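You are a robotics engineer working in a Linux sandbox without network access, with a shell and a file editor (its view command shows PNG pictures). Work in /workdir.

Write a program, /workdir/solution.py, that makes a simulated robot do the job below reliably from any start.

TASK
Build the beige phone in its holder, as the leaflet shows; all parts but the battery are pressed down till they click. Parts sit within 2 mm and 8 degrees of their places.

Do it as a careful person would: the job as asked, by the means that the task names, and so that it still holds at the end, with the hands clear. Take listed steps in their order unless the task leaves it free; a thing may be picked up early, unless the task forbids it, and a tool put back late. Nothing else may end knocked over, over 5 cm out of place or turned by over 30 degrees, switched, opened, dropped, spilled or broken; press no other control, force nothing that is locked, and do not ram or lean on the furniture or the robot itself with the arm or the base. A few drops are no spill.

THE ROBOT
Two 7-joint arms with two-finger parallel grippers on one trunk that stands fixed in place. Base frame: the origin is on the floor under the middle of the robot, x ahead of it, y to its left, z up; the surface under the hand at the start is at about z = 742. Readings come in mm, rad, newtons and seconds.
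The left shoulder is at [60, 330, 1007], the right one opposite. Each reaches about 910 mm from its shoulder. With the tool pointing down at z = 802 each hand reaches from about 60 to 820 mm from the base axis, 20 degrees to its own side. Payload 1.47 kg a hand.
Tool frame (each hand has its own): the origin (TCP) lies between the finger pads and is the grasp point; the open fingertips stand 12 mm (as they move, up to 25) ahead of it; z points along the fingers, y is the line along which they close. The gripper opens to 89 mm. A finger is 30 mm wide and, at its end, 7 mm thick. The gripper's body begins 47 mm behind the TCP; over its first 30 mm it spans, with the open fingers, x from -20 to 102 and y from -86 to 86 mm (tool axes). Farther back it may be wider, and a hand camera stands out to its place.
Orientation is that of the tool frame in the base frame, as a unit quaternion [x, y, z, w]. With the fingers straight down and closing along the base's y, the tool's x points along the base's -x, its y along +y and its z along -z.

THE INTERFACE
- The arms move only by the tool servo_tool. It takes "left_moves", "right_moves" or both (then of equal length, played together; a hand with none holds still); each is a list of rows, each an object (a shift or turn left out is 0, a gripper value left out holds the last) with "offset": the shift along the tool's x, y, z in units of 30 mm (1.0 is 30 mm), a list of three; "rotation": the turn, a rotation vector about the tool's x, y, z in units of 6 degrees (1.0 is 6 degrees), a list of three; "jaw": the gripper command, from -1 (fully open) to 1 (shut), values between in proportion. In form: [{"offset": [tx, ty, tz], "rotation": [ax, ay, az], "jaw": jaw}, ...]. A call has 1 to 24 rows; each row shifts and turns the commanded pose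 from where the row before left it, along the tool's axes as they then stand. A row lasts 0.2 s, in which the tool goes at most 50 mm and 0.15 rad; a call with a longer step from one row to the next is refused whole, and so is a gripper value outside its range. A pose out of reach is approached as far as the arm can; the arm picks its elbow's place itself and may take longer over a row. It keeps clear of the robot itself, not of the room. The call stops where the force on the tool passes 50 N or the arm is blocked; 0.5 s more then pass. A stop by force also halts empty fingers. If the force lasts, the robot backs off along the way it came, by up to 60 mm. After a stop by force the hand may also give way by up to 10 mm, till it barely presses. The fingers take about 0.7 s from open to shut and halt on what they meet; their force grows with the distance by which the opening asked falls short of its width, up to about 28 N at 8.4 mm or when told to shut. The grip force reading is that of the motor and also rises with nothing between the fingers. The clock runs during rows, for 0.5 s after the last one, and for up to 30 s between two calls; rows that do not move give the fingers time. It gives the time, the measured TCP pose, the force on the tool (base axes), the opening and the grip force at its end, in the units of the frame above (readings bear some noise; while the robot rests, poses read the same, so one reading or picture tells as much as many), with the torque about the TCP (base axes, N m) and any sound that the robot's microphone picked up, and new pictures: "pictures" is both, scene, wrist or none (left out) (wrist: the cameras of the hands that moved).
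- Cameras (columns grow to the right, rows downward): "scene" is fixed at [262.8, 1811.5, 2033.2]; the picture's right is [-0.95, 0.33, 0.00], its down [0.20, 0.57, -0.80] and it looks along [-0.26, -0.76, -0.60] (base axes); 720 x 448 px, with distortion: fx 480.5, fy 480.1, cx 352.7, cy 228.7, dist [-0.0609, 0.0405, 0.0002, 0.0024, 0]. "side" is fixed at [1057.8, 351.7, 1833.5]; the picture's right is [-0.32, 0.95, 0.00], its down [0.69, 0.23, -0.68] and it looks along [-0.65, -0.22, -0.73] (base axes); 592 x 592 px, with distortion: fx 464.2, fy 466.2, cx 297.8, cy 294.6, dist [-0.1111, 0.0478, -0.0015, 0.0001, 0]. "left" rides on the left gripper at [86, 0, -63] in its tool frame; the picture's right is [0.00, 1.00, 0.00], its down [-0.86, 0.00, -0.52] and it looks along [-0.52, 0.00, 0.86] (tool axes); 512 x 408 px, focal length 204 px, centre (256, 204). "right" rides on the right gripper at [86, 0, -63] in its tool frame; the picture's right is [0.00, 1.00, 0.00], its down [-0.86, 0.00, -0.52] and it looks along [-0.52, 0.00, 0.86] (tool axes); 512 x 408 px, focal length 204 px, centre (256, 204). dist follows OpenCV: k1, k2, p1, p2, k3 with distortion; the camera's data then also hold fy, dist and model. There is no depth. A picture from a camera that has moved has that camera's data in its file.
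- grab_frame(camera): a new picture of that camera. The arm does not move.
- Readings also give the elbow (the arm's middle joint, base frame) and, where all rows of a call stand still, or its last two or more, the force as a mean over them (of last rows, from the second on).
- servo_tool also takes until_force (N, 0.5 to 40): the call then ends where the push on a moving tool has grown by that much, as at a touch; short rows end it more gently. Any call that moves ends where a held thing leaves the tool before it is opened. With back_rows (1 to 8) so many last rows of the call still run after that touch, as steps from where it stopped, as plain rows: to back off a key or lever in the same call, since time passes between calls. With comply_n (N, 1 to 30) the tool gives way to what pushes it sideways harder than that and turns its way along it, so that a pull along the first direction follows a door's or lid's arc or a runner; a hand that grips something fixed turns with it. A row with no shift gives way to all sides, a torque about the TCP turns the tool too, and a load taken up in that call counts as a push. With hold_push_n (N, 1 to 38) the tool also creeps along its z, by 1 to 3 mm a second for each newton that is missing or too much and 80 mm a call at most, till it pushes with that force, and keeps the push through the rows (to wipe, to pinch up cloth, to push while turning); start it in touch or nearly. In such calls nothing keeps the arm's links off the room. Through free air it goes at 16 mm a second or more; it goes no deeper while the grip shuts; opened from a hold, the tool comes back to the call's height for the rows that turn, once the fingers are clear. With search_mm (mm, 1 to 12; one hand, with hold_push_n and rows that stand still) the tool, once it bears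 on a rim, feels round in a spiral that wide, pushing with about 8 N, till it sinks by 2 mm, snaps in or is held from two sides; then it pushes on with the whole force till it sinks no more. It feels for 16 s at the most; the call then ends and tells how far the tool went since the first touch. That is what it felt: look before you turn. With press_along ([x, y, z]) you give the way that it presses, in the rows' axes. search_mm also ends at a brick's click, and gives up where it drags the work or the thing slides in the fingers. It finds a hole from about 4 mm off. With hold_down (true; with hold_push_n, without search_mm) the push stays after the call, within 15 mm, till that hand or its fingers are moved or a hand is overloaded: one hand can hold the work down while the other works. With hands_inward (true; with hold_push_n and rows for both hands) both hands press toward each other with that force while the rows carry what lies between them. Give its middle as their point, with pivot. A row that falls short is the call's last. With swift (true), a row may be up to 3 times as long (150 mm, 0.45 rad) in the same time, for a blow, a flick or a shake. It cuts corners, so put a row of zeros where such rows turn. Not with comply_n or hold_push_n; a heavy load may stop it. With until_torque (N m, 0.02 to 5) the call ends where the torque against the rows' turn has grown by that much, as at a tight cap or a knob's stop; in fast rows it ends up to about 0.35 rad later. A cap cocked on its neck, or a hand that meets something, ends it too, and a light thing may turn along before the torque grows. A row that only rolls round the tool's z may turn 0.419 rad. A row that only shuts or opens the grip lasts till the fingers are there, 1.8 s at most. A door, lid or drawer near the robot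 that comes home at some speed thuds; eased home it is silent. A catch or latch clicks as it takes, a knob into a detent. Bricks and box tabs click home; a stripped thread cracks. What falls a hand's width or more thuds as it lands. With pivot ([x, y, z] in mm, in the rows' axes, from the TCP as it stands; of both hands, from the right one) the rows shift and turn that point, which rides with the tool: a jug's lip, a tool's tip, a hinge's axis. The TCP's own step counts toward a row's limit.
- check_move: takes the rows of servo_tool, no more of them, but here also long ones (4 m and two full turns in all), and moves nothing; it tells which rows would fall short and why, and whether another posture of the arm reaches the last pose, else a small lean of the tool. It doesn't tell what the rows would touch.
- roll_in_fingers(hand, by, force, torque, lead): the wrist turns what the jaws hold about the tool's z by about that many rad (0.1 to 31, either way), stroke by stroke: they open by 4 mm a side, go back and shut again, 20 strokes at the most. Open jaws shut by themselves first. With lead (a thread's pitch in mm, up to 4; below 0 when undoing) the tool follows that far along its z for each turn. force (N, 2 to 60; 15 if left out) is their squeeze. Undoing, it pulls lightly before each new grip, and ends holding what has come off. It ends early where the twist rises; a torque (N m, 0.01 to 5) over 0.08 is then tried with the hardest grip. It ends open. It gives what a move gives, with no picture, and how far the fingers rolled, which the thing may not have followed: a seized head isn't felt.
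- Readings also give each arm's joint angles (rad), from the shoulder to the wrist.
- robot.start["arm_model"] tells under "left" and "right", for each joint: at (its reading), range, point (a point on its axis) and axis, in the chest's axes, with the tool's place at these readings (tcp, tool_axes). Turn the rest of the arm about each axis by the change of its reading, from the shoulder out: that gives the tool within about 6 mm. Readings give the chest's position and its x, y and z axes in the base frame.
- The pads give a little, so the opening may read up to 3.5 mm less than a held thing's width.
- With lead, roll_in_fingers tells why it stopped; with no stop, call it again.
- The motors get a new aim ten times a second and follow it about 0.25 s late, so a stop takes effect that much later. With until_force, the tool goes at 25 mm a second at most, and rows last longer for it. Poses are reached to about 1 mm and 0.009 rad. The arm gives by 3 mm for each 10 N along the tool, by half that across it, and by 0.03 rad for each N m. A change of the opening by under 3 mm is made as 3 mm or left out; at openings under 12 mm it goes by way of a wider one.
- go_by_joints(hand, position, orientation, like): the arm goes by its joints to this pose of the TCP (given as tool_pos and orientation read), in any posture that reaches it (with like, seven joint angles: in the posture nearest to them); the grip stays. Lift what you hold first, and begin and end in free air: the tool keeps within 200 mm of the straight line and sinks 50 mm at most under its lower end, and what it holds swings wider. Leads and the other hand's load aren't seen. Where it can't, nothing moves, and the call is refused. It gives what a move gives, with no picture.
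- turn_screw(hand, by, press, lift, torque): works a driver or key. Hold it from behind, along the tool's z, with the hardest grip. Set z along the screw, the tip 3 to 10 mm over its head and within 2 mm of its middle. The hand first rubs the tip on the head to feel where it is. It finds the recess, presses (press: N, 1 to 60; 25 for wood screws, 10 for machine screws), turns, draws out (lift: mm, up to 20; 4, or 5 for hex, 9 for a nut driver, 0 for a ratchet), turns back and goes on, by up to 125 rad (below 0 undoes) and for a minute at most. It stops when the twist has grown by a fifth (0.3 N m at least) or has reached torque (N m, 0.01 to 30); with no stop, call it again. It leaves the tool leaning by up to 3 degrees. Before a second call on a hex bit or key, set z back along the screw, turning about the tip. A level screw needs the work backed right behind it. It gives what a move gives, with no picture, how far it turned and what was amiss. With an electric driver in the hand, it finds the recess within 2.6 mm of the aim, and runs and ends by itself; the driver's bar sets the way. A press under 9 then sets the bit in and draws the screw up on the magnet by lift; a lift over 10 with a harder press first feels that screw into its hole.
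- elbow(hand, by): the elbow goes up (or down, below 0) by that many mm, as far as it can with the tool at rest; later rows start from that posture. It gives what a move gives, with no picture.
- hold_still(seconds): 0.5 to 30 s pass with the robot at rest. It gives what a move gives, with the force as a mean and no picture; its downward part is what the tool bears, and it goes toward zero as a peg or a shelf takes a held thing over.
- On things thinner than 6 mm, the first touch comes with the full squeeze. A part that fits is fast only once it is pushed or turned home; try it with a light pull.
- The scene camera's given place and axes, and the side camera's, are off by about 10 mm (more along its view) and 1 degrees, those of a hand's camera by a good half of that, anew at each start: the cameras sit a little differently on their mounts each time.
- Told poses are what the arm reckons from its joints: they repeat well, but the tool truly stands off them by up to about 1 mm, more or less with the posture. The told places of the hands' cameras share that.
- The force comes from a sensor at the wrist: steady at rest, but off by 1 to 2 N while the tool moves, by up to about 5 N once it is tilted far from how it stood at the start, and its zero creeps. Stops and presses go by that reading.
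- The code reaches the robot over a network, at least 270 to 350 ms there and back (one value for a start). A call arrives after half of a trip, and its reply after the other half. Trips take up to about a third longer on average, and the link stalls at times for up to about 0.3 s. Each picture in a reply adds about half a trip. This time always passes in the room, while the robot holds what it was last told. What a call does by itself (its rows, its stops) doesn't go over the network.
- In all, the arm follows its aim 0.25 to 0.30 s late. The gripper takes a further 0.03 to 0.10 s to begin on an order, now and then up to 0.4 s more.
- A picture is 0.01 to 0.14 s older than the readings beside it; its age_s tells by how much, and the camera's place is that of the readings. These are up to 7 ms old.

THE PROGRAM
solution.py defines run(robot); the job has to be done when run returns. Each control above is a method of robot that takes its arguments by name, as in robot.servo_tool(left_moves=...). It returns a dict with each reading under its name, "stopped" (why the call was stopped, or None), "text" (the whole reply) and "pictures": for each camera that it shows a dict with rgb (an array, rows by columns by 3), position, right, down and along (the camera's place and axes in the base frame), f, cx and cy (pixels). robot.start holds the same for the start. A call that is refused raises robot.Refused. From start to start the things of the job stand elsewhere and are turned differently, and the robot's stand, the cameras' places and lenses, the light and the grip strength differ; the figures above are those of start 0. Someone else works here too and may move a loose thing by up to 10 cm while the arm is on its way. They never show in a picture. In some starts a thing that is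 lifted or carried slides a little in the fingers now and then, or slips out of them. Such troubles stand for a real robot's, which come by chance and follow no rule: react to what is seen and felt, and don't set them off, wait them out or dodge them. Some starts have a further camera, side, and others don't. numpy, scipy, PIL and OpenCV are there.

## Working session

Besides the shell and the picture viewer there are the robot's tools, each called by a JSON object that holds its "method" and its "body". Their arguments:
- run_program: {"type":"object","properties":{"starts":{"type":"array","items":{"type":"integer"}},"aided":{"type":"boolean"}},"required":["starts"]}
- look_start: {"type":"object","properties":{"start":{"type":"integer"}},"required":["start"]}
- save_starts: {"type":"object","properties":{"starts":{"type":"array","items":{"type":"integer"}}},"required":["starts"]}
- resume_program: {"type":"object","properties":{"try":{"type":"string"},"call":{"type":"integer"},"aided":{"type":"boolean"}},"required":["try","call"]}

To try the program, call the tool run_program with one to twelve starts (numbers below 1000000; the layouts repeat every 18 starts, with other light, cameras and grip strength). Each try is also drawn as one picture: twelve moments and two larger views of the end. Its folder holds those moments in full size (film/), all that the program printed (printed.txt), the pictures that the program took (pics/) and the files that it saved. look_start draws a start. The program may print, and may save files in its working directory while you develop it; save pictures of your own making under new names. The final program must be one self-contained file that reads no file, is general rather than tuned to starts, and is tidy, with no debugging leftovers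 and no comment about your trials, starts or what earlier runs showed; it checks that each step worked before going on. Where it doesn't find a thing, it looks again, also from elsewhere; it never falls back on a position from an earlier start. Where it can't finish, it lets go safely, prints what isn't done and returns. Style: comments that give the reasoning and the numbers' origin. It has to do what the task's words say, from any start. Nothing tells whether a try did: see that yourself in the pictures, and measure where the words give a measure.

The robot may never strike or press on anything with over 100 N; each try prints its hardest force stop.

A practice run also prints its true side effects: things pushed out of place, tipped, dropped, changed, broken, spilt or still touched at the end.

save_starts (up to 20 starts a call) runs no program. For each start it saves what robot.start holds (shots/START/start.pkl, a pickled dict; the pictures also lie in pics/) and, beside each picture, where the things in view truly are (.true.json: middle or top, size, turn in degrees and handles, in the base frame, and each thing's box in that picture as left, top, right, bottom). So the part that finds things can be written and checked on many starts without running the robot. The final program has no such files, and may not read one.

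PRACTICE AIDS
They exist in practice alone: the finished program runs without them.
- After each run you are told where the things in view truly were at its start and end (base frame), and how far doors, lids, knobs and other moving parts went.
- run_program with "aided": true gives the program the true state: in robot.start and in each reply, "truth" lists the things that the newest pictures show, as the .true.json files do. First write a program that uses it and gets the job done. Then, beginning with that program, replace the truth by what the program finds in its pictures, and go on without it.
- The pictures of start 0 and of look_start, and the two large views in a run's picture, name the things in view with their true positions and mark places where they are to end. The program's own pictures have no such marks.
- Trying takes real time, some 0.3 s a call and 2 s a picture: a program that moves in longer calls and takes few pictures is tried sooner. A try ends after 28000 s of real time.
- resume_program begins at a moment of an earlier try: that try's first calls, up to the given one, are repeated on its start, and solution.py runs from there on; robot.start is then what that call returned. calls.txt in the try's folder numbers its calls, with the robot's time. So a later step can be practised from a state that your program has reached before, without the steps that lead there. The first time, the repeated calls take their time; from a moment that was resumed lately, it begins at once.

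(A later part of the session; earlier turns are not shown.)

```bash
cd /workdir; cat src/e_vision.py src/a_geom.py
```

```text
# ---------------------------------------------------------------------------------------------
# Finding parts. A guess at a part's pose scores by how much better the part's paints explain the
# pixels that it covers than what is known to lie behind it, and by the contrast along its edges.
# ---------------------------------------------------------------------------------------------
RANDOM = np.random.default_rng(0)
ODD_COLOUR = -4.0   # log-likelihood of a colour that fits nothing: 1 pixel in 5, spread over all colours
FAINT_EDGE = 0.1    # squared slope of the faintest edge that matters (black on black); the grain's is 0.02
SHEEN = 5.25        # the lightness of a grey of 180, which the holder's sheen reaches
EDGE_WORTH = 6.0    # a millimetre of sharp edge counts as this much log-likelihood times mm2
EDGE_ZERO = np.array([0, 125, 0], np.float32)


def tints(rgb):
    """Lightness, red against green, and green against blue. The 10 keeps the grain of dark pixels in bounds."""
    mix = np.array([[1 / 3, 1 / 3, 1 / 3], [1, -1, 0], [0, 1, -1]], np.float32)
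    return np.log(np.asarray(rgb, np.float32) + 10) @ mix.T


PAINT_TINTS = tints([paint[:3] for paint in PAINTS.values()])
PAINT_SPREADS = np.array([paint[3:] for paint in PAINTS.values()], np.float32)
PAINT_PEAKS = -np.log(PAINT_SPREADS.prod(1)) - 2.6


def paint_fit(colours, paints):
    """Log-likelihood of the colours under these paints; Student's t, since blur and shadow stray far."""
    misses = (colours - PAINT_TINTS.take(paints, 0)) / PAINT_SPREADS.take(paints, 0)
    squares = np.einsum('...i,...i', misses, misses)
    return np.maximum(PAINT_PEAKS[paints] - 4.5 * np.log1p(squares / 6), ODD_COLOUR)


def spread_over(count):
    """Evenly scattered points in the unit square (the R2 sequence)."""
    return (0.5 + np.arange(count)[:, None] * np.array([0.7548777, 0.5698403])) % 1


SIGHT_LINES = np.array([np.sqrt(1 - (2 * v - 1) ** 2) * towards(137.508 * i) + (2 * v - 1) * UP
                        for i, v in enumerate((np.arange(300) + 0.5) / 300)], np.float32)


class Sketch:
    """About `count` points on the faces of some prisms, points on their edges, and from where each shows."""

    def __init__(self, prisms, count):
        self.prisms = prisms
        size = np.ptp(np.concatenate([prism.corners for prism in prisms]), axis=0)
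        spacing = np.sqrt((size[0] * size[1] + size[2] * (size[0] + size[1])) / count)
        faces = [face for prism in prisms for face in self.face_points(prism, spacing)]
        self.points, self.normals, self.areas, self.paints = map(np.array, zip(*faces))
        self.shown = self.showing(self.points + 0.02 * self.normals)
        used = self.shown.any(0)
        self.points, self.normals, self.areas = (values[used].astype(np.float32)
                                                 for values in (self.points, self.normals, self.areas))
        self.paints, self.shown = self.paints[used], self.shown[:, used]
        edges = [edge for prism in prisms for edge in self.edge_points(prism, 1.5 * spacing)]
        self.edges, self.runs, outside = (np.array(values, np.float32) for values in zip(*edges))
        self.edges_shown = self.showing(outside)
        solid = [prism for prism in prisms if prism.top - prism.foot > 0.3]  # the others are prints and labels
        corners = np.concatenate([prism.corners[::1 + len(prism.outline) // 8] for prism in solid])
        self.hull = np.r_[corners, self.points[self.normals[:, 2] < 0][::2]].astype(np.float32)

    @staticmethod
    def face_points(prism, spacing):
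        low, size = prism.outline.min(0), np.ptp(prism.outline, axis=0)
        spots = low + size * spread_over(max(6, int(size.prod() / spacing ** 2)))
        area = size.prod() / len(spots)
        for spot in spots[(spots @ prism.normals[2:, :2].T <= prism.offsets[2:]).all(1)]:
            yield (*spot, prism.top), UP, area, prism.paints[0]
            yield (*spot, prism.foot), -UP, area, prism.paints[1]
        height = prism.top - prism.foot
        for i, (start, end) in enumerate(zip(prism.outline, np.roll(prism.outline, -1, 0)) if height > 0.5 else ()):
            area = np.linalg.norm(end - start) * height
            spots = spread_over(int(np.ceil(area / spacing ** 2 / 1.5)))
            for along, up in spots:
                yield ((*(start + along * (end - start)), prism.foot + up * height), prism.normals[2 + i],
                       area / len(spots), prism.paints[2 + i])

    @staticmethod
    def edge_points(prism, spacing):
        foot, top = prism.corners.reshape(2, -1, 3)
        lines = list(zip(top, np.roll(top, -1, 0)))
        if prism.top - prism.foot > 1.5:
            lines += list(zip(foot, np.roll(foot, -1, 0))) + (list(zip(foot, top)) if len(top) == 4 else [])
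        for start, end in lines:
            count = int(np.ceil(np.linalg.norm(end - start) / spacing))
            for along in (np.arange(count) + 0.5) / count:
                point = start + along * (end - start)
                yield point, (end - start) / count, point + 0.01 * np.sign(point - prism.corners.mean(0))

    def showing(self, points):
        return np.array([np.all([np.isinf(prism.cast(points, line[None])[0]) for prism in self.prisms], 0)
                         for line in SIGHT_LINES])


class View:
    """A shot with its colours evened out and its edges drawn, ready to judge guesses."""

    def __init__(self, shot):
        self.shot, self.camera = shot, shot.camera
        rgb = shot.rgb * shot.arm.white
        paint, depth = draw(shot, [(BENCH, np.eye(4)), (hand_shape(shot.opening), shot.tool)])
        self.bare = paint, depth + 1.2  # the frame is drawn without its pockets, and what sits in them has to show
        self.behind = np.pad(tints(rgb * (125 / self.light(rgb))[..., None]), ((0, 0), (0, 0), (0, 1)))
        self.colours = self.behind[..., :3]  # the fourth channel tells how well what is known explains them
        # The edge map is the colours' structure tensor at twice the size, each edge scaled to a peak near 1.
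        fine = cv2.resize(cv2.GaussianBlur(np.sqrt(rgb + 10), (0, 0), 0.6), None, fx=2, fy=2,
                          interpolation=cv2.INTER_CUBIC)
        across, down = (cv2.Sobel(fine, cv2.CV_32F, *order, scale=0.25) for order in ((1, 0), (0, 1)))
        tensor = np.dstack([np.einsum('...i,...i', a, b) for a, b in ((across, across), (across, down), (down, down))])
        peak = cv2.dilate(tensor[..., 0] + tensor[..., 2], np.ones((5, 5)))
        tensor *= (0.5 / (peak + FAINT_EDGE) + 0.5 / (peak + 2))[..., None]
        self.edges = np.rint(250 * tensor + EDGE_ZERO).astype(np.uint8)  # bytes, since a survey holds many views
        # The holder's black plate shines in any grey, so grey and black parts on it show by their edges alone.
        holder = np.isin(paint, [PAINT_NAMES.index(name) for name in ('holder', 'holder_side', 'black_side')])
        holder = cv2.resize(cv2.dilate(holder.astype(np.float32), np.ones((3, 3))), rgb.shape[1::-1])
        self.murk = holder * (self.colours[..., 0] < SHEEN) * (np.abs(self.colours[..., 1:]).max(-1) < 0.25)
        self.depth = self.plain = None

    def edges_at(self, pixels):
        return (sample(self.edges, 2 * pixels + 0.5) - EDGE_ZERO) / 250

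    def light(self, rgb):
        """The mat's green near each pixel, which tells how brightly that part of the picture is lit."""
        small = cv2.resize(rgb, self.bare[0].shape[::-1], interpolation=cv2.INTER_AREA)
        mat = ((self.bare[0] == PAINT_NAMES.index('mat')) & is_mat_blue(small)).astype(np.float32)
        green = np.log(small[..., 1] + 1) * mat
        mean = (green.sum() + np.log(125)) / (mat.sum() + 1)
        near = (cv2.GaussianBlur(green, (0, 0), 12) + 0.02 * mean) / (cv2.GaussianBlur(mat, (0, 0), 12) + 0.02)
        return cv2.resize(np.exp(near).astype(np.float32), rgb.shape[1::-1])

    def expect(self, things):
        """Sets what is known to lie on the bench, as (prisms, pose) pairs."""
        paint, depth = draw(self.shot, things, self.bare)
        size, near = self.colours.shape[1::-1], np.ones((3, 3), np.uint8)
        # The drawing may be a pixel or two off, so the neighbouring paints may explain a pixel too.
        self.behind[..., 3] = np.max([paint_fit(self.colours, cv2.resize(paints, size, interpolation=cv2.INTER_NEAREST))
                                      for paints in (paint, cv2.erode(paint, near), cv2.dilate(paint, near))], 0)
        # Nothing is known of the room beyond the table, so it counts as hidden.
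        self.depth = cv2.resize(depth * (depth < 1000), size, interpolation=cv2.INTER_NEAREST)
        self.plain = cv2.resize((cv2.erode(paint, near) == cv2.dilate(paint, near)).astype(np.float32), size)

    def project(self, places, points):
        """For each pose and point its pixel, and whether nothing known hides it."""
        local = places[:, :3, :3] @ points.T + places[:, :3, 3:]
        depth = np.maximum(local[:, 2], 1)
        pixels = np.stack([local[:, i] * self.shot.focal / depth + self.shot.centre[i] for i in (0, 1)], -1)
        return pixels, depth < sample(self.depth, pixels, cv2.INTER_NEAREST) + 1.0

    def score(self, sketch, poses):
        """For each pose, what its faces' colours and its edges say for it, in log-likelihood times mm2."""
        places = (inverse(self.camera) @ poses).astype(np.float32)
        eyes = -np.einsum('hji,hj->hi', places[:, :3, :3], places[:, :3, 3])
        lines = (eyes @ SIGHT_LINES.T).argmax(1)
        shown = sketch.shown[lines]
        used = shown.any(0)
        points, normals = sketch.points[used], sketch.normals[used]
        pixels, free = self.project(places, points)
        facing = (eyes @ normals.T - (points * normals).sum(1)) / np.linalg.norm(eyes, axis=1)[:, None]
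        areas = np.maximum(facing, 0) * sketch.areas[used] * (shown[:, used] & free)
        seen = sample(self.behind, pixels)
        own = paint_fit(seen[..., :3], as_lit(sketch.paints[used], poses[:, 2, :3] @ normals.T))
        colour = areas * (own - seen[..., 3]) * (1 - sample(self.murk, pixels))
        pixels, free = self.project(places, sketch.edges)
        runs = places[:, :3, :3] @ sketch.runs.T
        across, down = ((runs[:, i] - runs[:, 2] * (pixels[..., i] - self.shot.centre[i]) / self.shot.focal)
                        * (sketch.edges_shown[lines] & free) for i in (0, 1))
        tensor = self.edges_at(pixels)
        lengths = np.hypot(across, down)
        contrast = tensor[..., 0] * down ** 2 - 2 * tensor[..., 1] * across * down + tensor[..., 2] * across ** 2
        news = 0.3 + 0.7 * sample(self.plain, pixels)  # an edge where a known thing has one says little
        by_chance = 0.2 - 0.12 * sample(self.murk, pixels)  # the contrast that an edge in the wrong place has
        return colour.sum(1) + EDGE_WORTH * (news * (contrast / (lengths + 1e-6) - by_chance * lengths)).sum(1)


def is_mat_blue(rgb):
    red, green, blue = np.moveaxis(rgb.astype(np.float32), -1, 0)
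    return (red < 0.55 * green) & (green > 0.68 * blue) & (blue > 0.9 * green) & (blue > 45)


"""Builds the beige phone in its holder, in the order that the leaflet shows.

1. The hands' cameras find the phone's frame, and each arm calibrates itself on the frame's pockets.
2. A survey of the mat finds the loose parts by fitting a model of each to the pictures.
3. Each part in turn is looked at closely, gripped, set into its place and looked at again, and then pressed
   with the shut fingertips till it clicks. The battery is only laid in. A part that cannot be taken straight to
   its place (it lies tilted, turned over, crowded or far off) is first laid or pushed to where it can.

Every step begins with a fresh look, so a part that has slipped or been moved is simply found and taken again.
"""
from collections import namedtuple

import cv2
import numpy as np
from scipy.optimize import least_squares
from scipy.spatial.transform import Rotation

# ---------------------------------------------------------------------------------------------
# Geometry. Lengths are mm and angles degrees. A pose is a 4 x 4 matrix.
# All work is done in the phone's axes: x to the right and y to the cameras' end as the leaflet
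# draws it, z up, and the origin on the mat under the middle of the phone.
# ---------------------------------------------------------------------------------------------
UP = np.array([0.0, 0.0, 1.0])


def turn(axes, *angles):
    """The rotation by these angles about these (moving) axes."""
    angles = np.stack(np.broadcast_arrays(*angles), -1)
    rotations = Rotation.from_euler(axes.upper(), angles.reshape(-1, len(axes)), degrees=True)
    return rotations.as_matrix().reshape(*angles.shape[:-1], 3, 3)


def pose(rotation=None, position=(0, 0, 0)):
    matrix = np.eye(4)
    matrix[:3, :3] = np.eye(3) if rotation is None else rotation
    matrix[:3, 3] = position
    return matrix


def carry(matrix, points):
    """Points of a pose's own frame in the frame that the pose is given in."""
    return np.asarray(points, float) @ matrix[:3, :3].T + matrix[:3, 3]


def inverse(matrix):
    return pose(matrix[:3, :3].T, -matrix[:3, :3].T @ matrix[:3, 3])


def poses_of(rotations, positions):
    """A stack of poses; the rotations and the positions are broadcast against each other."""
    shape = np.broadcast_shapes(np.shape(rotations)[:-2], np.shape(positions)[:-1])
    stack = np.tile(np.eye(4), (*shape, 1, 1))
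    stack[..., :3, :3], stack[..., :3, 3] = rotations, positions
    return stack.reshape(-1, 4, 4)


def carry_all(poses, points):
    """`carry` for a stack of poses: the result runs over poses, points and coordinates."""
    return (poses[:, :3, :3] @ np.transpose(points) + poses[:, :3, 3:]).transpose(0, 2, 1)


def shifted(matrix, by):
    matrix = matrix.copy()
    matrix[..., :3, 3] += by
    return matrix


def wrap(angle, period=360.0):
    return (angle + period / 2) % period - period / 2


def bearing(vector):
    return np.degrees(np.arctan2(vector[..., 1], vector[..., 0]))


def towards(angle):
    return np.stack([np.cos(np.radians(angle)), np.sin(np.radians(angle)), 0.0 * angle], -1)


def distance(a, b):
    return np.linalg.norm(a[..., :3, 3] - b[..., :3, 3], axis=-1)


def combinations(*ranges):
    """Every combination of these values, as one flat array for each range."""
    return [grid.ravel() for grid in np.meshgrid(*ranges, indexing='ij')]


def angle_between(a, b):
    """The angle of the rotation from one pose to another."""
    return np.degrees(Rotation.from_matrix(a[:3, :3].T @ b[:3, :3]).magnitude())


def tilt_of(matrix):
    return np.degrees(np.arccos(np.clip(matrix[..., 2, 2], -1, 1)))


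def tool_turn(heading, lean=0.0, roll=0.0):
    """Fingers down, the camera's side of the hand toward `heading`. A positive lean raises that side."""
    return turn('zyx', heading, -lean, 180 + roll)


def tool_angles(matrix):
    """The heading, lean and roll that `tool_turn` takes."""
    lean, roll = np.arcsin(np.clip(matrix[..., 2, 0], -1, 1)), np.arctan2(-matrix[..., 2, 1], -matrix[..., 2, 2])
    return np.array([bearing(matrix[..., :3, 0]), np.degrees(lean), np.degrees(roll)])


# The hand, from the robot's description.
FULL_OPENING = 88.8
FINGER_HALF_WIDTH = 15.0
FINGER_THICKNESS = 7.0


def tip_depth(opening):
    """How far the fingertips stand ahead of the TCP. They swing on a 55 mm link: 12 mm open, 25 at most."""
    return np.sqrt(55.0 ** 2 - (35.5 - (FULL_OPENING - opening) / 2) ** 2) - 29.8


def told_camera(picture):
    axes = Rotation.from_matrix(np.array([picture['right'], picture['down'], picture['along']]).T)
    return pose(axes.as_matrix(), picture['position'])


class Shot:
    """A picture of a hand's camera, taken at rest, and the pose that the tool had."""

    def __init__(self, arm, picture):
        self.arm, self.opening = arm, arm.opening
        self.rgb = np.asarray(picture['rgb'])[..., :3]
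        self.focal = float(picture['f'])
        self.centre = np.array([picture['cx'], picture['cy']], np.float32) - 0.5
        # The camera's told axes have one digit more than the tool's reading.
        self.tool_in_base = pose(told_camera(picture)[:3, :3] @ arm.told_mount[:3, :3].T, arm.tool_in_base[:3, 3])

    @property
    def tool(self):
        return inverse(self.arm.origin) @ self.tool_in_base

    @property
    def camera(self):
        return self.tool @ self.arm.mount

    def pixels(self, points, camera=None):
        camera = self.camera if camera is None else camera
        local = (points - camera[:3, 3]) @ camera[:3, :3]
        return self.centre + self.focal * local[..., :2] / np.maximum(local[..., 2:], 1.0)

    def rays(self, pixels):
        """The pixels' rays in the camera's axes, 1 mm deep."""
        local = (np.asarray(pixels, float) - self.centre) / self.focal
        return np.concatenate([local, np.ones_like(local[..., :1])], -1)

    def on_level(self, pixels, level, camera=None):
        """Where the rays of these pixels meet a level plane."""
        camera = self.camera if camera is None else camera
        rays = self.rays(pixels) @ camera[:3, :3].T
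        return camera[:3, 3] + rays * (level - camera[2, 3]) / np.minimum(rays[..., 2:], -1e-3)


def sample(image, pixels, way=cv2.INTER_LINEAR):
    """The image's values at these pixels; 0 outside."""
    count = pixels.size // 2
    rows = np.zeros((count // 1024 + 1, 1024, 2), np.float32)  # OpenCV wants them as a picture
    rows.reshape(-1, 2)[:count] = pixels.reshape(-1, 2)
    values = cv2.remap(image, rows, None, way, borderMode=cv2.BORDER_CONSTANT)
    return values.reshape(-1, *image.shape[2:])[:count].reshape(pixels.shape[:-1] + image.shape[2:])


def level_grid(centre, half, step, level):
    """A square grid of points on a level plane; rows run along y and columns along x."""
    ticks = np.arange(-half, half + step / 2, step)
    x, y = np.meshgrid(centre[0] + ticks, centre[1] + ticks)
    return np.stack([x, y, np.full_like(x, level)], -1)
```

```bash
cd /workdir; cat src/b_arm.py; cat src/d_models.py
```

```text
# ---------------------------------------------------------------------------------------------
# One arm
# ---------------------------------------------------------------------------------------------
TABLE_HEIGHT = 742.0             # the task's figure; calibration refines it
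WRIST_BEHIND_TCP = 247.0         # from the arm model: the sixth joint lies this far behind the TCP,
WRIST_OFFSET = 76.0              # and this far off the tool's axis
UPPER_ARM, FOREARM = 297.0, 351.0
STRETCH = 636.0                  # 12 mm short of the straight arm, where the elbow would lock
MOST_TWIST = 145.0               # the seventh joint goes to 175; the elbow's place may add the rest
ROWS_PER_CALL = 24
ROW_SHIFT, ROW_TURN = 30.0, 6.0  # the rows' units
TURN_STEP = 7.5                  # a row may turn by 8.6 degrees
FAST, STEADY, SLOW = 40.0, 20.0, 5.0  # mm a row: empty, with a part, and close to things
TOUCH = 4.0                      # N; the force reads up to 2 N off while the tool moves


class Trouble(Exception):
    """A step did not go as it should."""


class Arm:
    """Moves one hand and keeps its latest readings."""

    def __init__(self, robot, side):
        self.robot, self.side = robot, side
        model = robot.start['arm_model'][side]
        chest = pose(np.array(robot.start['chest axes']).T, robot.start['chest position'])
        self.shoulder_in_base = carry(chest, model['point'][0])
        self.shoulder_sense = np.sign(model['axis'][0][2])  # the two arms mirror each other
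        self.wrist_sense = -np.sign(np.dot(model['axis'][6], model['tool_axes'][2]))
        self.clicks = 0   # how many more parts were heard to snap in than to pop out
        self.load = None  # while it holds a part: the part, its pose in the tool, and the fingers' opening
        self.note(robot.start)
        self.told_mount = inverse(self.tool_in_base) @ told_camera(robot.start['pictures'][side])
        # Calibration finds these three for each arm, so that each arm's errors cancel in its own work.
        self.origin = pose(position=TABLE_HEIGHT * UP)  # the phone's axes in the base frame
        self.mount = self.told_mount                    # the camera's pose in the tool
        self.white = np.ones(3, np.float32)             # the factors that take out the camera's colour cast

    @property
    def tool(self):
        return inverse(self.origin) @ self.tool_in_base

    @property
    def shoulder(self):
        return carry(inverse(self.origin), self.shoulder_in_base)

    def note(self, reply):
        side = self.side
        self.tool_in_base = pose(Rotation.from_quat(reply[side + '_orientation']).as_matrix(),
                                 reply[side + '_tool_pos'])
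        self.opening = reply[side + '_gripper_width']
        self.joints = np.degrees(reply[side + '_joint angles'])
        heard = str(reply.get('heard'))
        self.clicks += heard.count('snap') - heard.count('pop')
        log_reply(self, reply)  #D
        return reply

    def servo(self, rows, **options):
        return self.note(self.robot.servo_tool(**{self.side + '_moves': rows}, **options))

    def look(self):
        """A picture at rest; pictures lag the readings, so the arm stands still first."""
        picture = self.servo([{}], pictures='wrist')['pictures'][self.side]
        shot = Shot(self, picture)
        log_shot(shot, picture)  #D
        return shot

    def feel(self, shift=(0, 0, 0)):
        """Shifts the tool a little and returns the mean force on it once it stands."""
        row = {'offset': (np.dot(shift, self.tool[:3, :3]) / ROW_SHIFT).tolist()}
        reply = self.servo([row, {}, {}, {}])
        return np.dot(reply.get(self.side + '_mean force', reply[self.side + '_force']), self.origin[:3, :3])

    def open_to(self, opening):
        self.servo([{'jaw': jaw_for(opening)}])

    def flanges(self, tools):
        """The sixth joint's foot on the tool's axis, from the shoulder."""
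        return tools[..., :3, 3] - WRIST_BEHIND_TCP * tools[..., :3, 2] - self.shoulder

    def spare_reach(self, tools):
        """By how much the arm could stretch further at these poses."""
        flange, axis = self.flanges(tools), tools[..., :3, 2]
        along = (flange * axis).sum(-1)
        return STRETCH - np.hypot(np.linalg.norm(flange - along[..., None] * axis, axis=-1) - WRIST_OFFSET, along)

    def twist(self, tools):
        """Roughly the seventh joint's angle: 0 with the camera's side away from the shoulder."""
        return wrap(bearing(tools[..., :3, 0]) - bearing(self.flanges(tools)))

    def strain(self, tools):
        """How awkward these poses are: 0 for easy ones, infinite for those that it cannot take."""
        flange, spare, twist = self.flanges(tools), self.spare_reach(tools), np.abs(self.twist(tools))
        span = np.maximum(STRETCH - spare, 100)
        # With the elbow up, the forearm's axis dips by this angle; it is set 13 degrees to the forearm's line.
        dip = (np.arccos(np.minimum((span ** 2 + FOREARM ** 2 - UPPER_ARM ** 2) / (2 * span * FOREARM), 1))
               - np.arctan2(flange[..., 2], span) + np.radians(13))
        # The wrist flips over where the tool leans out as far as the forearm does.
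        outward, axis = towards(bearing(flange)), tools[..., :3, 2]
        bend = -(axis * outward).sum(-1) * np.sin(dip) - axis[..., 2] * np.cos(dip)
        cost = ((np.maximum(twist - 100, 0) / 30) ** 2 + (np.maximum(0.25 - bend, 0) / 0.15) ** 2
                + (np.maximum(260 - span, 0) / 40) ** 2 + np.maximum(15 - spare, 0) / 30)
        return np.where((spare >= 0) & (twist <= MOST_TWIST), cost, np.inf)

    def rows_through(self, goals, step):
        rows, here = [], self.tool
        for goal in goals:
            move = inverse(here) @ goal
            spin = Rotation.from_matrix(move[:3, :3]).as_rotvec(degrees=True)
            count = max(1, int(np.ceil(max(distance(here, goal) / step, np.linalg.norm(spin) / TURN_STEP))))
            for i in range(count):
                shift = Rotation.from_rotvec(-spin * i / count, degrees=True).apply(move[:3, 3]) / count
                rows.append({'offset': (shift / ROW_SHIFT).tolist(), 'rotation': (spin / count / ROW_TURN).tolist()})
            here = goal
        return rows

    def follow(self, goals, step, opening=None, **options):
        """Goes through these poses along straight lines. Returns whether something stopped it."""
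        rows = self.rows_through(goals, step)
        if opening is not None:
            rows[0]['jaw'] = jaw_for(opening)
        return any(self.servo(rows[first:first + ROWS_PER_CALL], **options)['stopped']
                   for first in range(0, len(rows), ROWS_PER_CALL))

    def is_at(self, goal, within):
        return distance(self.tool, goal) < within and angle_between(self.tool, goal) < within

    def settle(self, goal):
        """Takes out what is left after a move; poses are reached to about 1 mm."""
        for _ in range(2):
            if not self.is_at(goal, 0.7):
                self.follow([goal], SLOW)

    def lower(self, goal):
        """Goes to the goal unless it touches something first. Returns how far above the goal it ended."""
        self.follow([goal], SLOW / 2, until_force=TOUCH)
        return self.tool[2, 3] - goal[2, 3]

    def rise(self, height):
        self.follow([shifted(self.tool, height * UP)], SLOW)

    def sweep_to(self, goal):
        """Poses along the straight line to the goal that turn the way round that the wrist can."""
        here = self.tool
        start = tool_angles(here)
        change = wrap(tool_angles(goal) - start)
        wrist = self.wrist_sense * self.joints[6]
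        twist = wrist + wrap(self.twist(here) - wrist)
        change[0] = self.twist(goal) - twist + wrap(bearing(self.flanges(goal)) - bearing(self.flanges(here)))
        count = int(np.ceil(max(distance(here, goal) / (FAST - 1), np.abs(change).sum() / (TURN_STEP - 0.1), 1)))
        shares = np.linspace(0, 1, count + 1)[:, None]
        angles = start + shares * change
        # A hand that turns while it leans far passes through the forearm's line, where the wrist flips over.
        turned = 2 * np.abs(angles[:, :1] - angles[[0, -1], 0])
        angles[:, 1] = np.minimum(angles[:, 1], np.maximum((angles[[0, -1], 1] - turned).max(1), 20))
        return poses_of(tool_turn(*angles.T), here[:3, 3] + shares * (goal - here)[:3, 3])

    def raise_elbow(self):
        """The elbow drifts aside as the hand turns, which uses up the range of the first and the last joint."""
        if abs(self.joints[2]) > 40 and self.joints[1] > 0:
            before = self.joints  #D
            try:
                self.note(self.robot.elbow(hand=self.side, by=150))
            except self.robot.Refused:
                pass  # it is as high as it goes
            log('elbow', self.side, before.round(), self.joints.round())  #D

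    def unwind(self, goal):
        """Goes by the joints to this pose, with the elbow up and the wrist straight, if there is a way."""
        goal = self.origin @ goal
        like = [self.shoulder_sense * bearing(goal[:3, 3] - self.shoulder_in_base), 20, 0, 110, 0, 55, 0]
        try:
            self.note(self.robot.go_by_joints(hand=self.side, position=goal[:3, 3].tolist(),
                                              orientation=Rotation.from_matrix(goal[:3, :3]).as_quat().tolist(),
                                              like=np.radians(like).tolist()))
        except self.robot.Refused:
            log('refused')  #D
            pass  # the straight moves that follow may still get there
        log('unwind', self.side, self.joints.round())  #D


def jaw_for(opening):
    return float(np.clip(1 - 2 * opening / FULL_OPENING, -1, 1))


# ---------------------------------------------------------------------------------------------
# What things look like. Sizes and colours are measured on the kit.
# ---------------------------------------------------------------------------------------------
PAINTS = {  # colour where the mat's green reads 125 and the frame is grey; spread of lightness and of the two tints
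    'table': (156, 155, 153, .30, .06, .06), 'grey_mat': (106, 108, 114, .22, .06, .06),
    'mat': (33, 124, 157, .22, .16, .06), 'pad': (187, 133, 147, .18, .07, .06),
    'pad_side': (70, 56, 65, .35, .14, .07), 'holder': (50, 50, 51, .45, .06, .06),
    'holder_side': (9, 39, 49, .35, .45, .10), 'frame': (140, 140, 141, .30, .05, .05),
    'clamp': (43, 72, 116, .40, .14, .09), 'finger': (24, 26, 28, .45, .20, .10), 'black': (47, 49, 52, .28, .09, .07),
    'black_side': (20, 26, 30, .38, .28, .12), 'white': (212, 214, 219, .21, .05, .05),
    'print': (150, 150, 153, .45, .05, .05), 'label': (185, 186, 190, .30, .05, .05),
    'blue_board': (60, 74, 103, .28, .14, .11), 'green_board': (63, 83, 72, .27, .15, .09),
    'silver': (164, 165, 172, .30, .06, .06), 'silver_side': (60, 105, 125, .45, .40, .12),
    'brass': (159, 152, 138, .22, .06, .06), 'brass_side': (55, 75, 75, .45, .40, .14),
    'orange': (130, 76, 52, .32, .16, .17), 'orange_side': (26, 36, 27, .35, .42, .22),
    'gold': (177, 146, 88, .34, .12, .19), 'gold_side': (35, 71, 46, .32, .36, .22),
    'red': (125, 66, 68, .32, .17, .10), 'red_side': (55, 34, 38, .35, .26, .11),
    'yellow': (194, 183, 69, .26, .09, .32), 'foil': (190, 116, 40, .22, .09, .26),
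    'mesh': (160, 162, 169, .17, .05, .05), 'light_cover': (86, 89, 96, .20, .05, .05),
    'dark_cover': (59, 63, 68, .22, .06, .05), 'beige': (187, 164, 126, .18, .05, .06),
    'beige_side': (113, 106, 86, .22, .08, .07), 'navy': (46, 49, 67, .33, .06, .10),
    'glass': (58, 58, 60, .42, .07, .06), 'hole': (25, 30, 30, .60, .45, .25)}
PAINT_NAMES = list(PAINTS)
SIDE_PAINTS = np.array([PAINT_NAMES.index(name + '_side' * (name + '_side' in PAINTS)) for name in PAINTS])


def as_lit(paints, facing_up):
    """Faces that look sideways lie in shade, and metal ones mirror the mat."""
    return np.where(facing_up > 0.5, paints, SIDE_PAINTS[paints])


class Prism:
    """An upright convex block. `paint` names the colour of its top, and that of the rest if it differs."""

    def __init__(self, outline, foot, top, paint):
        self.outline, self.foot, self.top = np.array(outline, float), foot, top
        names = paint.split()
        self.corners = np.array([(*corner, z) for z in (foot, top) for corner in self.outline])
        runs = np.roll(self.outline, -1, 0) - self.outline
        outward = np.c_[runs[:, 1], -runs[:, 0], np.zeros(len(runs))] / np.linalg.norm(runs, axis=1)[:, None]
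        self.normals = np.r_[[UP, -UP], outward].astype(np.float32)
        self.offsets = np.r_[top, -foot, (outward[:, :2] * self.outline).sum(1)].astype(np.float32)
        self.paints = np.array([PAINT_NAMES.index(name) for name in names[:1] + names[-1:] * (1 + len(runs))])

    def cast(self, starts, rays):
        """How far along each ray it enters the block (infinite for a miss), and through which face."""
        rates = self.normals @ rays.T.astype(np.float32) + np.float32(1e-9)
        lengths = (self.offsets[:, None] - self.normals @ starts.T.astype(np.float32)) / rates
        entries = np.where(rates < 0, lengths, -np.inf)
        entry, leave = entries.max(0), np.where(rates > 0, lengths, np.inf).min(0)
        return np.where((entry < leave) & (leave > 0), entry, np.inf), (entries == entry).argmax(0)


def box(x0, x1, y0, y1, foot, top, paint, radius=0.0):
    outline = [np.array([x - radius * np.sign(x - (x0 + x1) / 2), y - radius * np.sign(y - (y0 + y1) / 2)])
               + radius * towards(90 * quarter + angle)[:2]
               for quarter, (x, y) in enumerate([(x1, y1), (x0, y1), (x0, y0), (x1, y0)])
               for angle in ((0, 30, 60, 90) if radius else (0,))]
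    return Prism(outline, foot, top, paint)


def block(x, y, width, length, foot, top, paint, radius=0.0):
    return box(x - width / 2, x + width / 2, y - length / 2, y + length / 2, foot, top, paint, radius)


def disc(x, y, diameter, foot, top, paint):
    return Prism([(x, y) + diameter / 2 * towards(angle)[:2] for angle in range(0, 360, 20)], foot, top, paint)


MAT_BOUNDS = (-250, 250, -204, 150)
TABLE_TOP = -2.0
RIM = 25.0  # the top of the phone's frame
# The holder and the pink pads are fixed to the mat. A pad is given by its middle, width and length.
PADS = [(199.5, 75.5, 30, 21), (114.5, 75.5, 18, 12.5), (114.5, 5.5, 11.5, 11.5), (199.5, 6, 7.5, 7.5),
        (114.5, -59.3, 13, 13), (199.5, -59.3, 10, 10), (114.5, -124.5, 10, 10), (199.5, -124.3, 8, 8),
        (-100, -34.5, 10, 70.5), (-200, -149.8, 32, 30), (-100.3, -149.8, 36.5, 16), (-30.2, -154.2, 13, 28),
        (29.5, -149.5, 12, 12), (-108, 85, 40, 53)]
HOLDER = [block(-0.5, 0.5, 95, 196, 0, 8, 'holder'), block(-0.5, 0.5, 57, 146, 8, 20, 'black'),
          *[block(-0.5, y, 32, 12, 8, 22, 'clamp') for y in (-83.5, 84.5)],
          *[disc(-0.5, y, 4.5, 22, 23, 'frame') for y in (-83.5, 84.5)],
          *[disc(x, y, 8, 8.5, 9, 'frame') for x in (-39.5, 38.5) for y in (-89, 90)]]
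GROUND = [box(-900, 275, -229, 500, -4, TABLE_TOP, 'table', 85), box(-758, -258, -204, 150, TABLE_TOP, 0, 'grey_mat'),
          box(*MAT_BOUNDS, TABLE_TOP, 0, 'mat'), *[block(*pad, 0, 7, 'pad') for pad in PADS], *HOLDER]
BENCH = GROUND + [block(-0.5, 0.5, 72, 156, 20, RIM, 'frame', 9)]  # the frame overhangs its support


def on_plate(points):
    """Whether these points lie on the holder's plate, below the frame."""
    return (np.abs(points) < (50, 100, RIM - 5)).all(-1)


SHAPES = {  # each part in its own axes: as the leaflet draws it, with the origin under its middle
    'port board': [
        block(0, 0, 24, 18, 0, 0.8, 'blue_board'), box(-12, -8.2, -9, -1.6, 0.8, 4, 'black'),
        box(-6, 2, -9, -1.6, 0.8, 4, 'silver'), box(4.3, 12, -9, -1.6, 0.8, 4, 'brass'),
        box(-4.4, 8.3, 2.3, 7, 0.8, 1.8, 'black')],
    'main board': [
        block(0, 0, 44, 31, 0, 0.8, 'green_board'), box(-22, -1.8, -4.1, 15.5, 0.8, 4, 'brass'),
        box(0.2, 22, -4.1, 15.5, 0.8, 4, 'silver'), box(3.8, 18.3, 0.9, 11.4, 4, 4.05, 'white'),
        box(5, 13, 2.2, 10.2, 4.05, 4.1, 'print'), box(-11.5, 1.3, -11.5, -6.5, 0.8, 1.8, 'black')],
    'front camera': [block(0, 0, 8, 8, 0, 4.5, 'black'), disc(0, 0, 6.6, 4.5, 5.5, 'black'),
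                     disc(0, 0, 3.8, 5.5, 5.55, 'glass')],
    'earpiece': [block(0, 0, 16, 8, 0, 5, 'black'), block(0, 0, 13.5, 5.5, 5, 5.05, 'white')],
    'wide camera': [block(0, 0, 11, 11, 0, 5, 'orange'), disc(0, 0, 9, 5, 6, 'black'),
                    disc(0, 0, 5, 6, 6.05, 'glass')],
    'main camera': [block(0, 0, 14, 14, 0, 6, 'gold'), disc(0, 0, 11.5, 6, 7, 'black'),
                    disc(0, 0, 6.5, 7, 7.05, 'glass')],
    'speaker box': [block(0, 0, 14, 17, 0, 5, 'black'), box(-5.3, 5.3, -4.3, 6.6, 5, 5.05, 'mesh'),
                    box(-4.2, 4.2, -7.8, -5.5, 5, 5.05, 'red')],
    'vibration motor': [disc(0, 0, 9, 0, 4, 'silver'), disc(0, 0, 6.3, 4, 4.5, 'black')],
    'headphone socket': [block(0, 0, 7, 14, 0, 5, 'red'), box(-2.6, 2.6, 0, 5.7, 5, 5.05, 'gold')],
    'battery': [
        block(0, 0, 58, 70.6, 0, 6, 'label silver'), *[block(0, y, 58, 2.7, 0, 6, 'yellow') for y in (-36.65, 36.65)],
        box(13, 22, 24, 33, 6, 6.05, 'print'), box(-3, 7.5, 38, 41, 3, 3.2, 'silver')],
    'flex cable': [
        block(0, 0, 12, 90, 3.5, 4, 'foil'), block(0, 0, 14, 28, 3.5, 6, 'white'),
        *[block(0, y, 13, 5.5, 0, 4, 'black') for y in (-47.75, 47.75)]],
    'lower cover': [
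        block(0, 0, 52, 24, 5, 6, 'light_cover', 2), box(-24, 24, -12, -11, 0, 5, 'light_cover'),
        box(8, 21, -5.5, 2.7, 6, 6.05, 'white'), box(8.8, 14.5, -4.3, 1.5, 6.05, 6.1, 'print')],
    'upper cover': [
        block(0, 0, 48, 45, 5, 6, 'dark_cover', 3), *[block(x, 0, 1, 40, 0, 5, 'dark_cover') for x in (-23.5, 23.5)],
        box(-20, 20, 16.5, 20, 6, 6.05, 'mesh')],
    'back shell': [
        block(0, 0, 72, 156, 0, 8.5, 'beige', 9), disc(0, -7.8, 37.5, 13, 18.5, 'black'),
        disc(-24, 65, 9, 8.5, 8.55, 'hole'), disc(-24, 44.5, 7, 8.5, 8.55, 'hole')],
    'camera window': [
        block(0, 0, 19, 38, 0, 2.6, 'black', 3), *[disc(0, y, 12.5, 2.6, 2.65, 'print') for y in (-10, 10)],
        *[disc(0, y, 10.8, 2.65, 2.7, 'navy') for y in (-10, 10)]]}


def hand_shape(opening):
    """The fingers, their links and the palm in the tool's axes; all but the fingertips with room to spare."""
    tip, inner = tip_depth(opening), opening / 2
    # For each piece: where it begins and ends behind the tip, how much wider it is on each side, and its thickness.
    pieces = [(0, 20, 0, FINGER_THICKNESS), (8, 20, 0, 9), (19, 41, 1, 16), (38, 52, 4, 24), (50, 75, 4, 45)]
    fingers = [box(-FINGER_HALF_WIDTH - wider, FINGER_HALF_WIDTH + wider,
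                   *sorted((side * inner, side * (inner + thickness))), tip - back, tip - front, 'finger')
               for side in (-1, 1) for front, back, wider, thickness in pieces]
    return fingers + [box(-40, 40, -200, 200, -70, -36, 'finger')]


def draw(shot, things, before=None, step=2):
    """The paint and the depth at every `step`th pixel of the shot, for things given as (prisms, pose)."""
    rows, columns = shot.rgb.shape[:2]
    pixels = np.stack(np.meshgrid(np.arange(0, columns, step), np.arange(0, rows, step)), -1) + (step - 1) / 2
    rays = shot.rays(pixels)
    before = before or (np.zeros(rays.shape[:2], np.uint8), np.full(rays.shape[:2], 5000, np.float32))
    paint, depth = before[0].copy(), before[1].copy()
    for prisms, place in things:
        camera = inverse(place) @ shot.camera
        for prism in prisms:
            corners = shot.pixels(prism.corners, camera) / step
            low, high = np.maximum(corners.min(0) - 1, 0).astype(int), np.maximum(corners.max(0) + 2, 0).astype(int)
            patch = np.s_[low[1]:high[1], low[0]:high[0]]
            if depth[patch].size:
                length, face = prism.cast(camera[None, :3, 3], rays[patch].reshape(-1, 3) @ camera[:3, :3].T)
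                length, face = length.reshape(depth[patch].shape), face.reshape(depth[patch].shape)
                nearer = (length < depth[patch]) & (length > 0)
                depth[patch][nearer] = length[nearer]
                paint[patch][nearer] = as_lit(prism.paints, prism.normals @ place[2, :3])[face[nearer]]
    return paint, depth


class Heights:
    """The top of the highest thing over each spot of the bench."""
    STEP = 0.5
    LOW, HIGH = np.array([-420, -330], np.float32), np.array([380, 300], np.float32)

    def __init__(self, things, below=None):
        columns, rows = ((self.HIGH - self.LOW) / self.STEP).astype(int)
        self.map = np.full((rows, columns), TABLE_TOP, np.float32) if below is None else below.map.copy()
        for prisms, place in things:
            for prism in prisms:
                cells = self.cells(carry(place, prism.corners))
                (left, first), (right, last) = cells.min(0), cells.max(0) + 1
                for row in range(first, last, 64):  # in strips, to spare memory
                    patch = np.s_[row:min(row + 64, last), left:right]
                    spots = np.stack(np.mgrid[patch][::-1], -1).reshape(-1, 2) * self.STEP + self.LOW
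                    sky = carry(inverse(place), np.c_[spots, np.full(len(spots), 200.0)])
                    drop = prism.cast(sky, -place[None, 2, :3])[0]
                    self.map[patch] = np.maximum(self.map[patch], 200 - drop.reshape(self.map[patch].shape))

    def cells(self, points):
        return np.clip(np.rint((points[..., :2] - self.LOW) / self.STEP), 0,
                       np.array(self.map.shape[::-1]) - 1).astype(int)

    def at(self, points):
        cells = self.cells(points)
        return self.map[cells[..., 1], cells[..., 0]]

    def grown(self, by):
        """The same with everything this much wider all round, or narrower if `by` is below 0."""
        other = Heights([], self)
        reach = cv2.getStructuringElement(cv2.MORPH_ELLIPSE, (2 * round(abs(by) / self.STEP) + 1,) * 2)
        other.map = (cv2.dilate if by > 0 else cv2.erode)(self.map, reach)
        return other

    def gaps(self, poses, points):
        """For each pose, how far the lowest of its points stands above what lies under it."""
        world = carry_all(poses.astype(np.float32), np.asarray(points, np.float32))
        return (world[..., 2] - self.at(world)).min(1)


BARE_BENCH = Heights([(BENCH, np.eye(4))])
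```

```bash
cd /workdir; cat dev.py; cat dl.py; cat fake.py; ls
```

```text
# ----- development only
import pickle, time, contextlib, traceback, os, sys
np.set_printoptions(precision=1, suppress=True, linewidth=200)
DEV = dict(t=0, truth={}, tag='cal', shots=[], job=None, calls=0, states=[])
BUDGET = 2600
REN = {'new main board': 'main board', 'new battery': 'battery'}
class OverBudget(Exception): pass
def log(*a):
    print(f"{DEV['t']:6.0f} #{DEV['calls']}", *[round(float(x), 2) if isinstance(x, (float, np.floating)) else x for x in a], flush=True)
def log_tag(t): DEV['tag'] = t
def log_job(j): DEV['job'] = j
def log_reply(arm, r):
    if r is not arm.robot.start: DEV['calls'] += 1
    DEV['t'] = r['time_s']; DEV['reply'] = r
    if r.get('truth') and (r.get('pictures') or not DEV['truth']): DEV['truth'] = {**DEV['truth'], **{REN.get(t['name'], t['name']): {**t, 't': DEV['t']} for t in r['truth']}}
    if r.get('heard'): log('HEARD', r['heard'])
    if r.get('stopped') and 'as much as was asked' not in r['stopped']: log('STOP', r['stopped'][:200])
    if DEV['t'] > DEV.get('t0', 0) + BUDGET: raise OverBudget()
def log_shot(shot, pic):
    j = DEV['job']; p = dict(pic); p['rgb'] = cv2.imencode('.png', shot.rgb)[1]
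    DEV['shots'].append(dict(tag=DEV['tag'], side=shot.arm.side, pic=p, opening=shot.opening, tool=shot.tool_in_base, truth=DEV['truth'], t=DEV['t'], call=DEV['calls'], joints=shot.arm.joints,
                             poses={q.name: q.pose for q in j.parts}, fitted=[q.name for q in j.parts if q.fitted]))
def log_state(j, part):
    log('STATE', part.name)
    DEV['states'].append(dict(t=DEV['t'], calls=DEV['calls'], parts={p.name: (p.pose, p.fitted, p.trust, p.detours) for p in j.parts}, busy=j.busy.side,
                              arms={a.side: (a.origin, a.mount, a.white) for a in j.arms}))
def truth_error(part, P, arm):
    t = DEV['truth'].get(part.name)
    if t is None or P is None: return ''
    T = inverse(arm.origin) @ pose(turn('z', t['yaw']), t['centre']); c = carry(P, (0, 0, part.size[2] / 2))
    return f"err {c - T[:3, 3]} yaw {wrap(bearing(P[:3, 0]) - bearing(T[:3, 0]), part.period):.0f} true tilt {t['tilt']}" + (' (old)' if t['t'] < DEV['t'] else '')
def log_found(kind, part, P, score, arm, more=''):
    log(kind, part.name, *([None] if P is None else [P[:3, 3], round(bearing(P[:3, 0])), f't{tilt_of(P):.0f}']), f'score {score:.1f}', truth_error(part, P, arm), more)
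def log_move(part, m):
    a, b = m.start @ m.grip, m.goal @ m.grip
    log('MOVE', part.name, m.arm.side, 'cost', m.cost, 'w', m.width, 'pick', tool_angles(a).round(), 'put', tool_angles(b).round(), 'tw', round(m.arm.twist(a)), round(m.arm.twist(b)),
        'tip', carry(m.grip, (0, 0, tip_depth(m.width or 0))), 'goal', m.goal[:3, 3], round(tilt_of(m.goal)))
def log_hand(job, kind, arm, part, P):
    if DEV['truth']: log_tag(kind + ':' + part.name); arm.look(); DEV['shots'][-1]['guess'] = P
    log('  ' + kind, part.name, truth_error(part, P, arm))
def resumed(robot):
    now = robot.start
    name, st = min(((n, s) for n in open('/workdir/resume.txt').read().split() for s in pickle.load(open(f'/workdir/runs/{n}/states.pkl', 'rb'))), key=lambda x: abs(x[1]['t'] - now['time_s']))
    DEV['name'] = name
    first = pickle.load(open(f'/workdir/shots/{int(name.split("start")[1]) % 18}/start.pkl', 'rb'))
    robot.start = {**{k: first[k] for k in ('arm_model', 'chest axes', 'chest position')}, **now}
    j = Job(robot); log_job(j); DEV['t0'] = now['time_s']; DEV['calls'] = st['calls']; log('resumed', st['t'], now['time_s'])
    for a in j.arms:
        a.origin, a.mount, a.white = st['arms'][a.side]
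        if a.side == st['busy']: j.busy = j.favourite = a; j.unparked = {a}
    for p in j.parts:
        p.pose, p.fitted, p.trust, p.detours = st['parts'][p.name]
        if p.fitted: p.pose = p.seat
    if 'experiment' in globals() and experiment(j): return
    j.build()
    j.stand_back()
_run = run
def run(robot):
    t0 = time.process_time()
    with open('out.txt', 'w') as f, contextlib.redirect_stdout(f):
        try: resumed(robot) if robot.start['time_s'] > 5 else _run(robot)
        except Exception: traceback.print_exc(file=f)
        log('END cpu', time.process_time() - t0)
    j = DEV['job']
    pickle.dump((DEV['shots'], {a.side: (a.origin, a.mount, a.white) for a in j.arms}), open('log.pkl', 'wb'))
    pickle.dump(DEV['states'], open('states.pkl', 'wb'))
    print('left:', [p.name for p in j.parts if not p.fitted], round(DEV['t']))
"""Loads the dev log of a run: shots with the job's state."""
from fake import *
class A: pass
OLD_MOUNT=pose(np.array([[0, 1, 0], [-0.8558, 0, -0.5173], [-0.5173, 0, 0.8558]]).T, (86, 0, -63))
def load(run):
    L,cal=pickle.load(open(f'runs/{run}/log.pkl','rb')); arms={}
    for h,(o,m,w) in cal.items(): a=arms[h]=A(); a.origin,a.mount,a.white,a.side=o,m,w,h
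    S=[]
    for l in L:
        p=dict(l['pic']); p['rgb']=cv2.imdecode(p['rgb'],1); a=arms[l['side']]; a.opening=l['opening']; a.told_mount=OLD_MOUNT; a.tool_in_base=told_camera(p)@inverse(OLD_MOUNT); sh=Shot(a,p); sh.tool_in_base=l.get('tool',sh.tool_in_base); sh.__dict__.update({k:l.get(k) for k in('tag','truth','t','call','poses','fitted','guess','joints')}); S.append(sh)
    return S
PARTS={p.name:p for p in leaflet()}
def true_pose(sh,n):
    t=sh.truth[n]; P=inverse(sh.arm.origin)@pose(turn('z',t['yaw']),t['centre']); P[2,3]-=PARTS[n].size[2]/2; return P
def crop(sh,c,things=(),half=22,px=240,gam=.7):
    import copy
    c=np.array(c,float); p=sh.pixels(c); r=half*204/max(carry(inverse(sh.camera),c)[2],1); h=px/2; k=h/r
    M=np.array([[k,0,h-k*p[0]],[0,k,h-k*p[1]]]); b=copy.copy(sh)
    b.rgb=np.clip(255*(cv2.warpAffine(sh.rgb,M,(px,px),flags=cv2.INTER_CUBIC)/255.)**gam,0,255).astype(np.uint8); b.focal=sh.focal*k; b.centre=sh.centre*k+M[:,2]
    if not things: return b.rgb
    pt,dp=draw(b,things,None,1); e=(pt!=np.roll(pt,1,0))|(pt!=np.roll(pt,1,1)); im=b.rgb.copy(); im[e]=(255,0,255); return im
def sheet(ims,cols=4,name='v/a.png'):
    ims=list(ims)
    while len(ims)%cols: ims.append(ims[0]*0)
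    cv2.imwrite(name,np.vstack([np.hstack(ims[i:i+cols]) for i in range(0,len(ims),cols)])[...,::-1])
"""Offline check of the planner: parts at the poses found in run 009, no pictures."""
import pickle,sys,time,glob
exec(compile(open('/workdir/solution.py').read(),'solution.py','exec'))
cv2.setNumThreads(1)
class R:
    class Refused(Exception): pass
def bare(s):
    R.start=pickle.load(open(f'shots/{s}/start.pkl','rb')); job=Job(R); log_job(job)
    ph=pickle.load(open('v/phones.pkl','rb'))[s]
    for a in job.arms: a.origin=shifted(ph,-25*UP)
    return job
def setup(s):
    job=bare(s)
    cl={**{n:(P,) for n,P in pickle.load(open(f'v/known{s}.pkl','rb')).items()},**pickle.load(open(f'v/close{s}.pkl','rb'))}
    for p in job.parts: p.pose=cl[p.name][0]
    if s==4: p=job.parts[2]; p.pose=pose(turn('z',-46),(-48.5,-147.2,0))
    if s==7: job.parts[2].pose=pose(turn('z',12),(38.9,39.5,8))
    return job
def drop(job,p,P):
    """crude rest pose: lowest centre over small tilts"""
    H=Heights(job.things(p),BARE_BENCH); c=carry(P,p.middle); pts=p.fine.hull
    def seat(Rs):
        Q=poses_of(Rs,c-Rs@p.middle); return shifted(Q,-H.gaps(Q,pts)[:,None]*UP)
    best=seat(np.array([P[:3,:3],p.laid_flat(P)[:3,:3]])); best=best[(best[:,:3,:3]@p.middle+best[:,:3,3])[:,2].argmin()]
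    for st in np.geomspace(.12,.01,14):
        Q=np.r_[best[None],seat(Rotation.from_rotvec(RANDOM.normal(size=(24,3))*st*(1,1,0)).as_matrix()@best[:3,:3])]
        h=(Q[:,:3,:3]@p.middle+Q[:,:3,3])[:,2]; h[0]-=.01; best=Q[h.argmin()]
    return best
def play(job,quiet=False):
    out=[]
    def do(p,m):
        if not quiet: log_move(p,m)
        if not m.to_place:
            G=m.goal
            if m.width is None and not p.small and tilt_of(G)>60: G=pose(turn('z',bearing(G[:3,1])-90),G[:3,3])
            p.pose=drop(job,p,p.laid_flat(G) if m.width else G); p.detours+=1
        hist.append(('P' if m.to_place else 'M' if m.width else 'S')+f'{m.cost:.0f}'+('' if p is part else f'({p.name})'))
    job.look_closely=lambda p:True; job.carry_out=do
    for part in job.parts:
        p=part; t0=time.time(); hist=[]; P0=p.pose
        for k in range(9):
            m=job.plan(p)
            if m.cost>12+3*p.detours and job.make_room(p): continue
            if m.arm is None: hist.append('NONE'); break
            do(p,m)
            if m.to_place: break
        else: hist.append('LOOP')
        if len(hist)>1 or not m.to_place or m.cost>5: out.append(f"{p.name} {P0[:3,3].round()} y{bearing(P0[:3,0]):.0f} t{tilt_of(P0):.0f}: {' '.join(hist)} [{time.time()-t0:.0f}s]")
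        p.pose,p.fitted=p.seat,True
    return out
def at_state(run,name,k=0):
    """The job as it was at the k-th step for this part."""
    st=[s for s in pickle.load(open(f'runs/{run}/states.pkl','rb')) if [n for n,v in s['parts'].items() if not v[1]][0]==name][k]
    R.start=pickle.load(open(f'shots/{int(run.split("start")[1])%18}/start.pkl','rb')); job=Job(R); log_job(job)
    for a in job.arms: a.origin,a.mount,a.white=st['arms'][a.side]
    for p in job.parts: p.pose,p.fitted,p.trust,p.detours=st['parts'][p.name]
    return job,[p for p in job.parts if p.name==name][0]
if __name__=='__main__':
  log0=log; log=lambda *a:None
  for s in map(int,sys.argv[1:]):
    print('---',s,*play(setup(s),True),sep='\n  ',flush=True)
__pycache__
d9.py
data.py
data2.py
dev.py
dl.py
ed.py
exp1.py
exp2.py
exp3.py
exp4.py
exp5.py
exp_bias.py
exp_common.py
exp_drag.py
exp_key.py
exp_pop.py
exp_survey.py
explib.py
fake.py
lg.sh
mk.sh
old
ov.sh
pics
resume.txt
rnd.py
runs
seg.sh
sheet.py
shots
show_truth.py
solution.py
src
src_024
src_029
start0
t1.py
t10.py
t11.py
t12.py
t13.py
t14.py
t15.py
t16.py
t17.py
t18.py
t19.py
t2.py
t20.py
t21.py
t22.py
t23.py
t24.py
t25.py
t26.py
t27.py
t28.py
t3.py
t30.py
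t31.py
t32.py
t33.py
t34.py
t35.py
t36.py
t37.py
t4.py
t40.py
t41.py
t42.py
t43.py
t44.py
t45.py
t46.py
t47.py
t5.py
t50.py
t51.py
t52.py
t53.py
t54.py
t6.py
t60.py
t61.py
t7.py
t8.py
t9.py
unused.py
v
```

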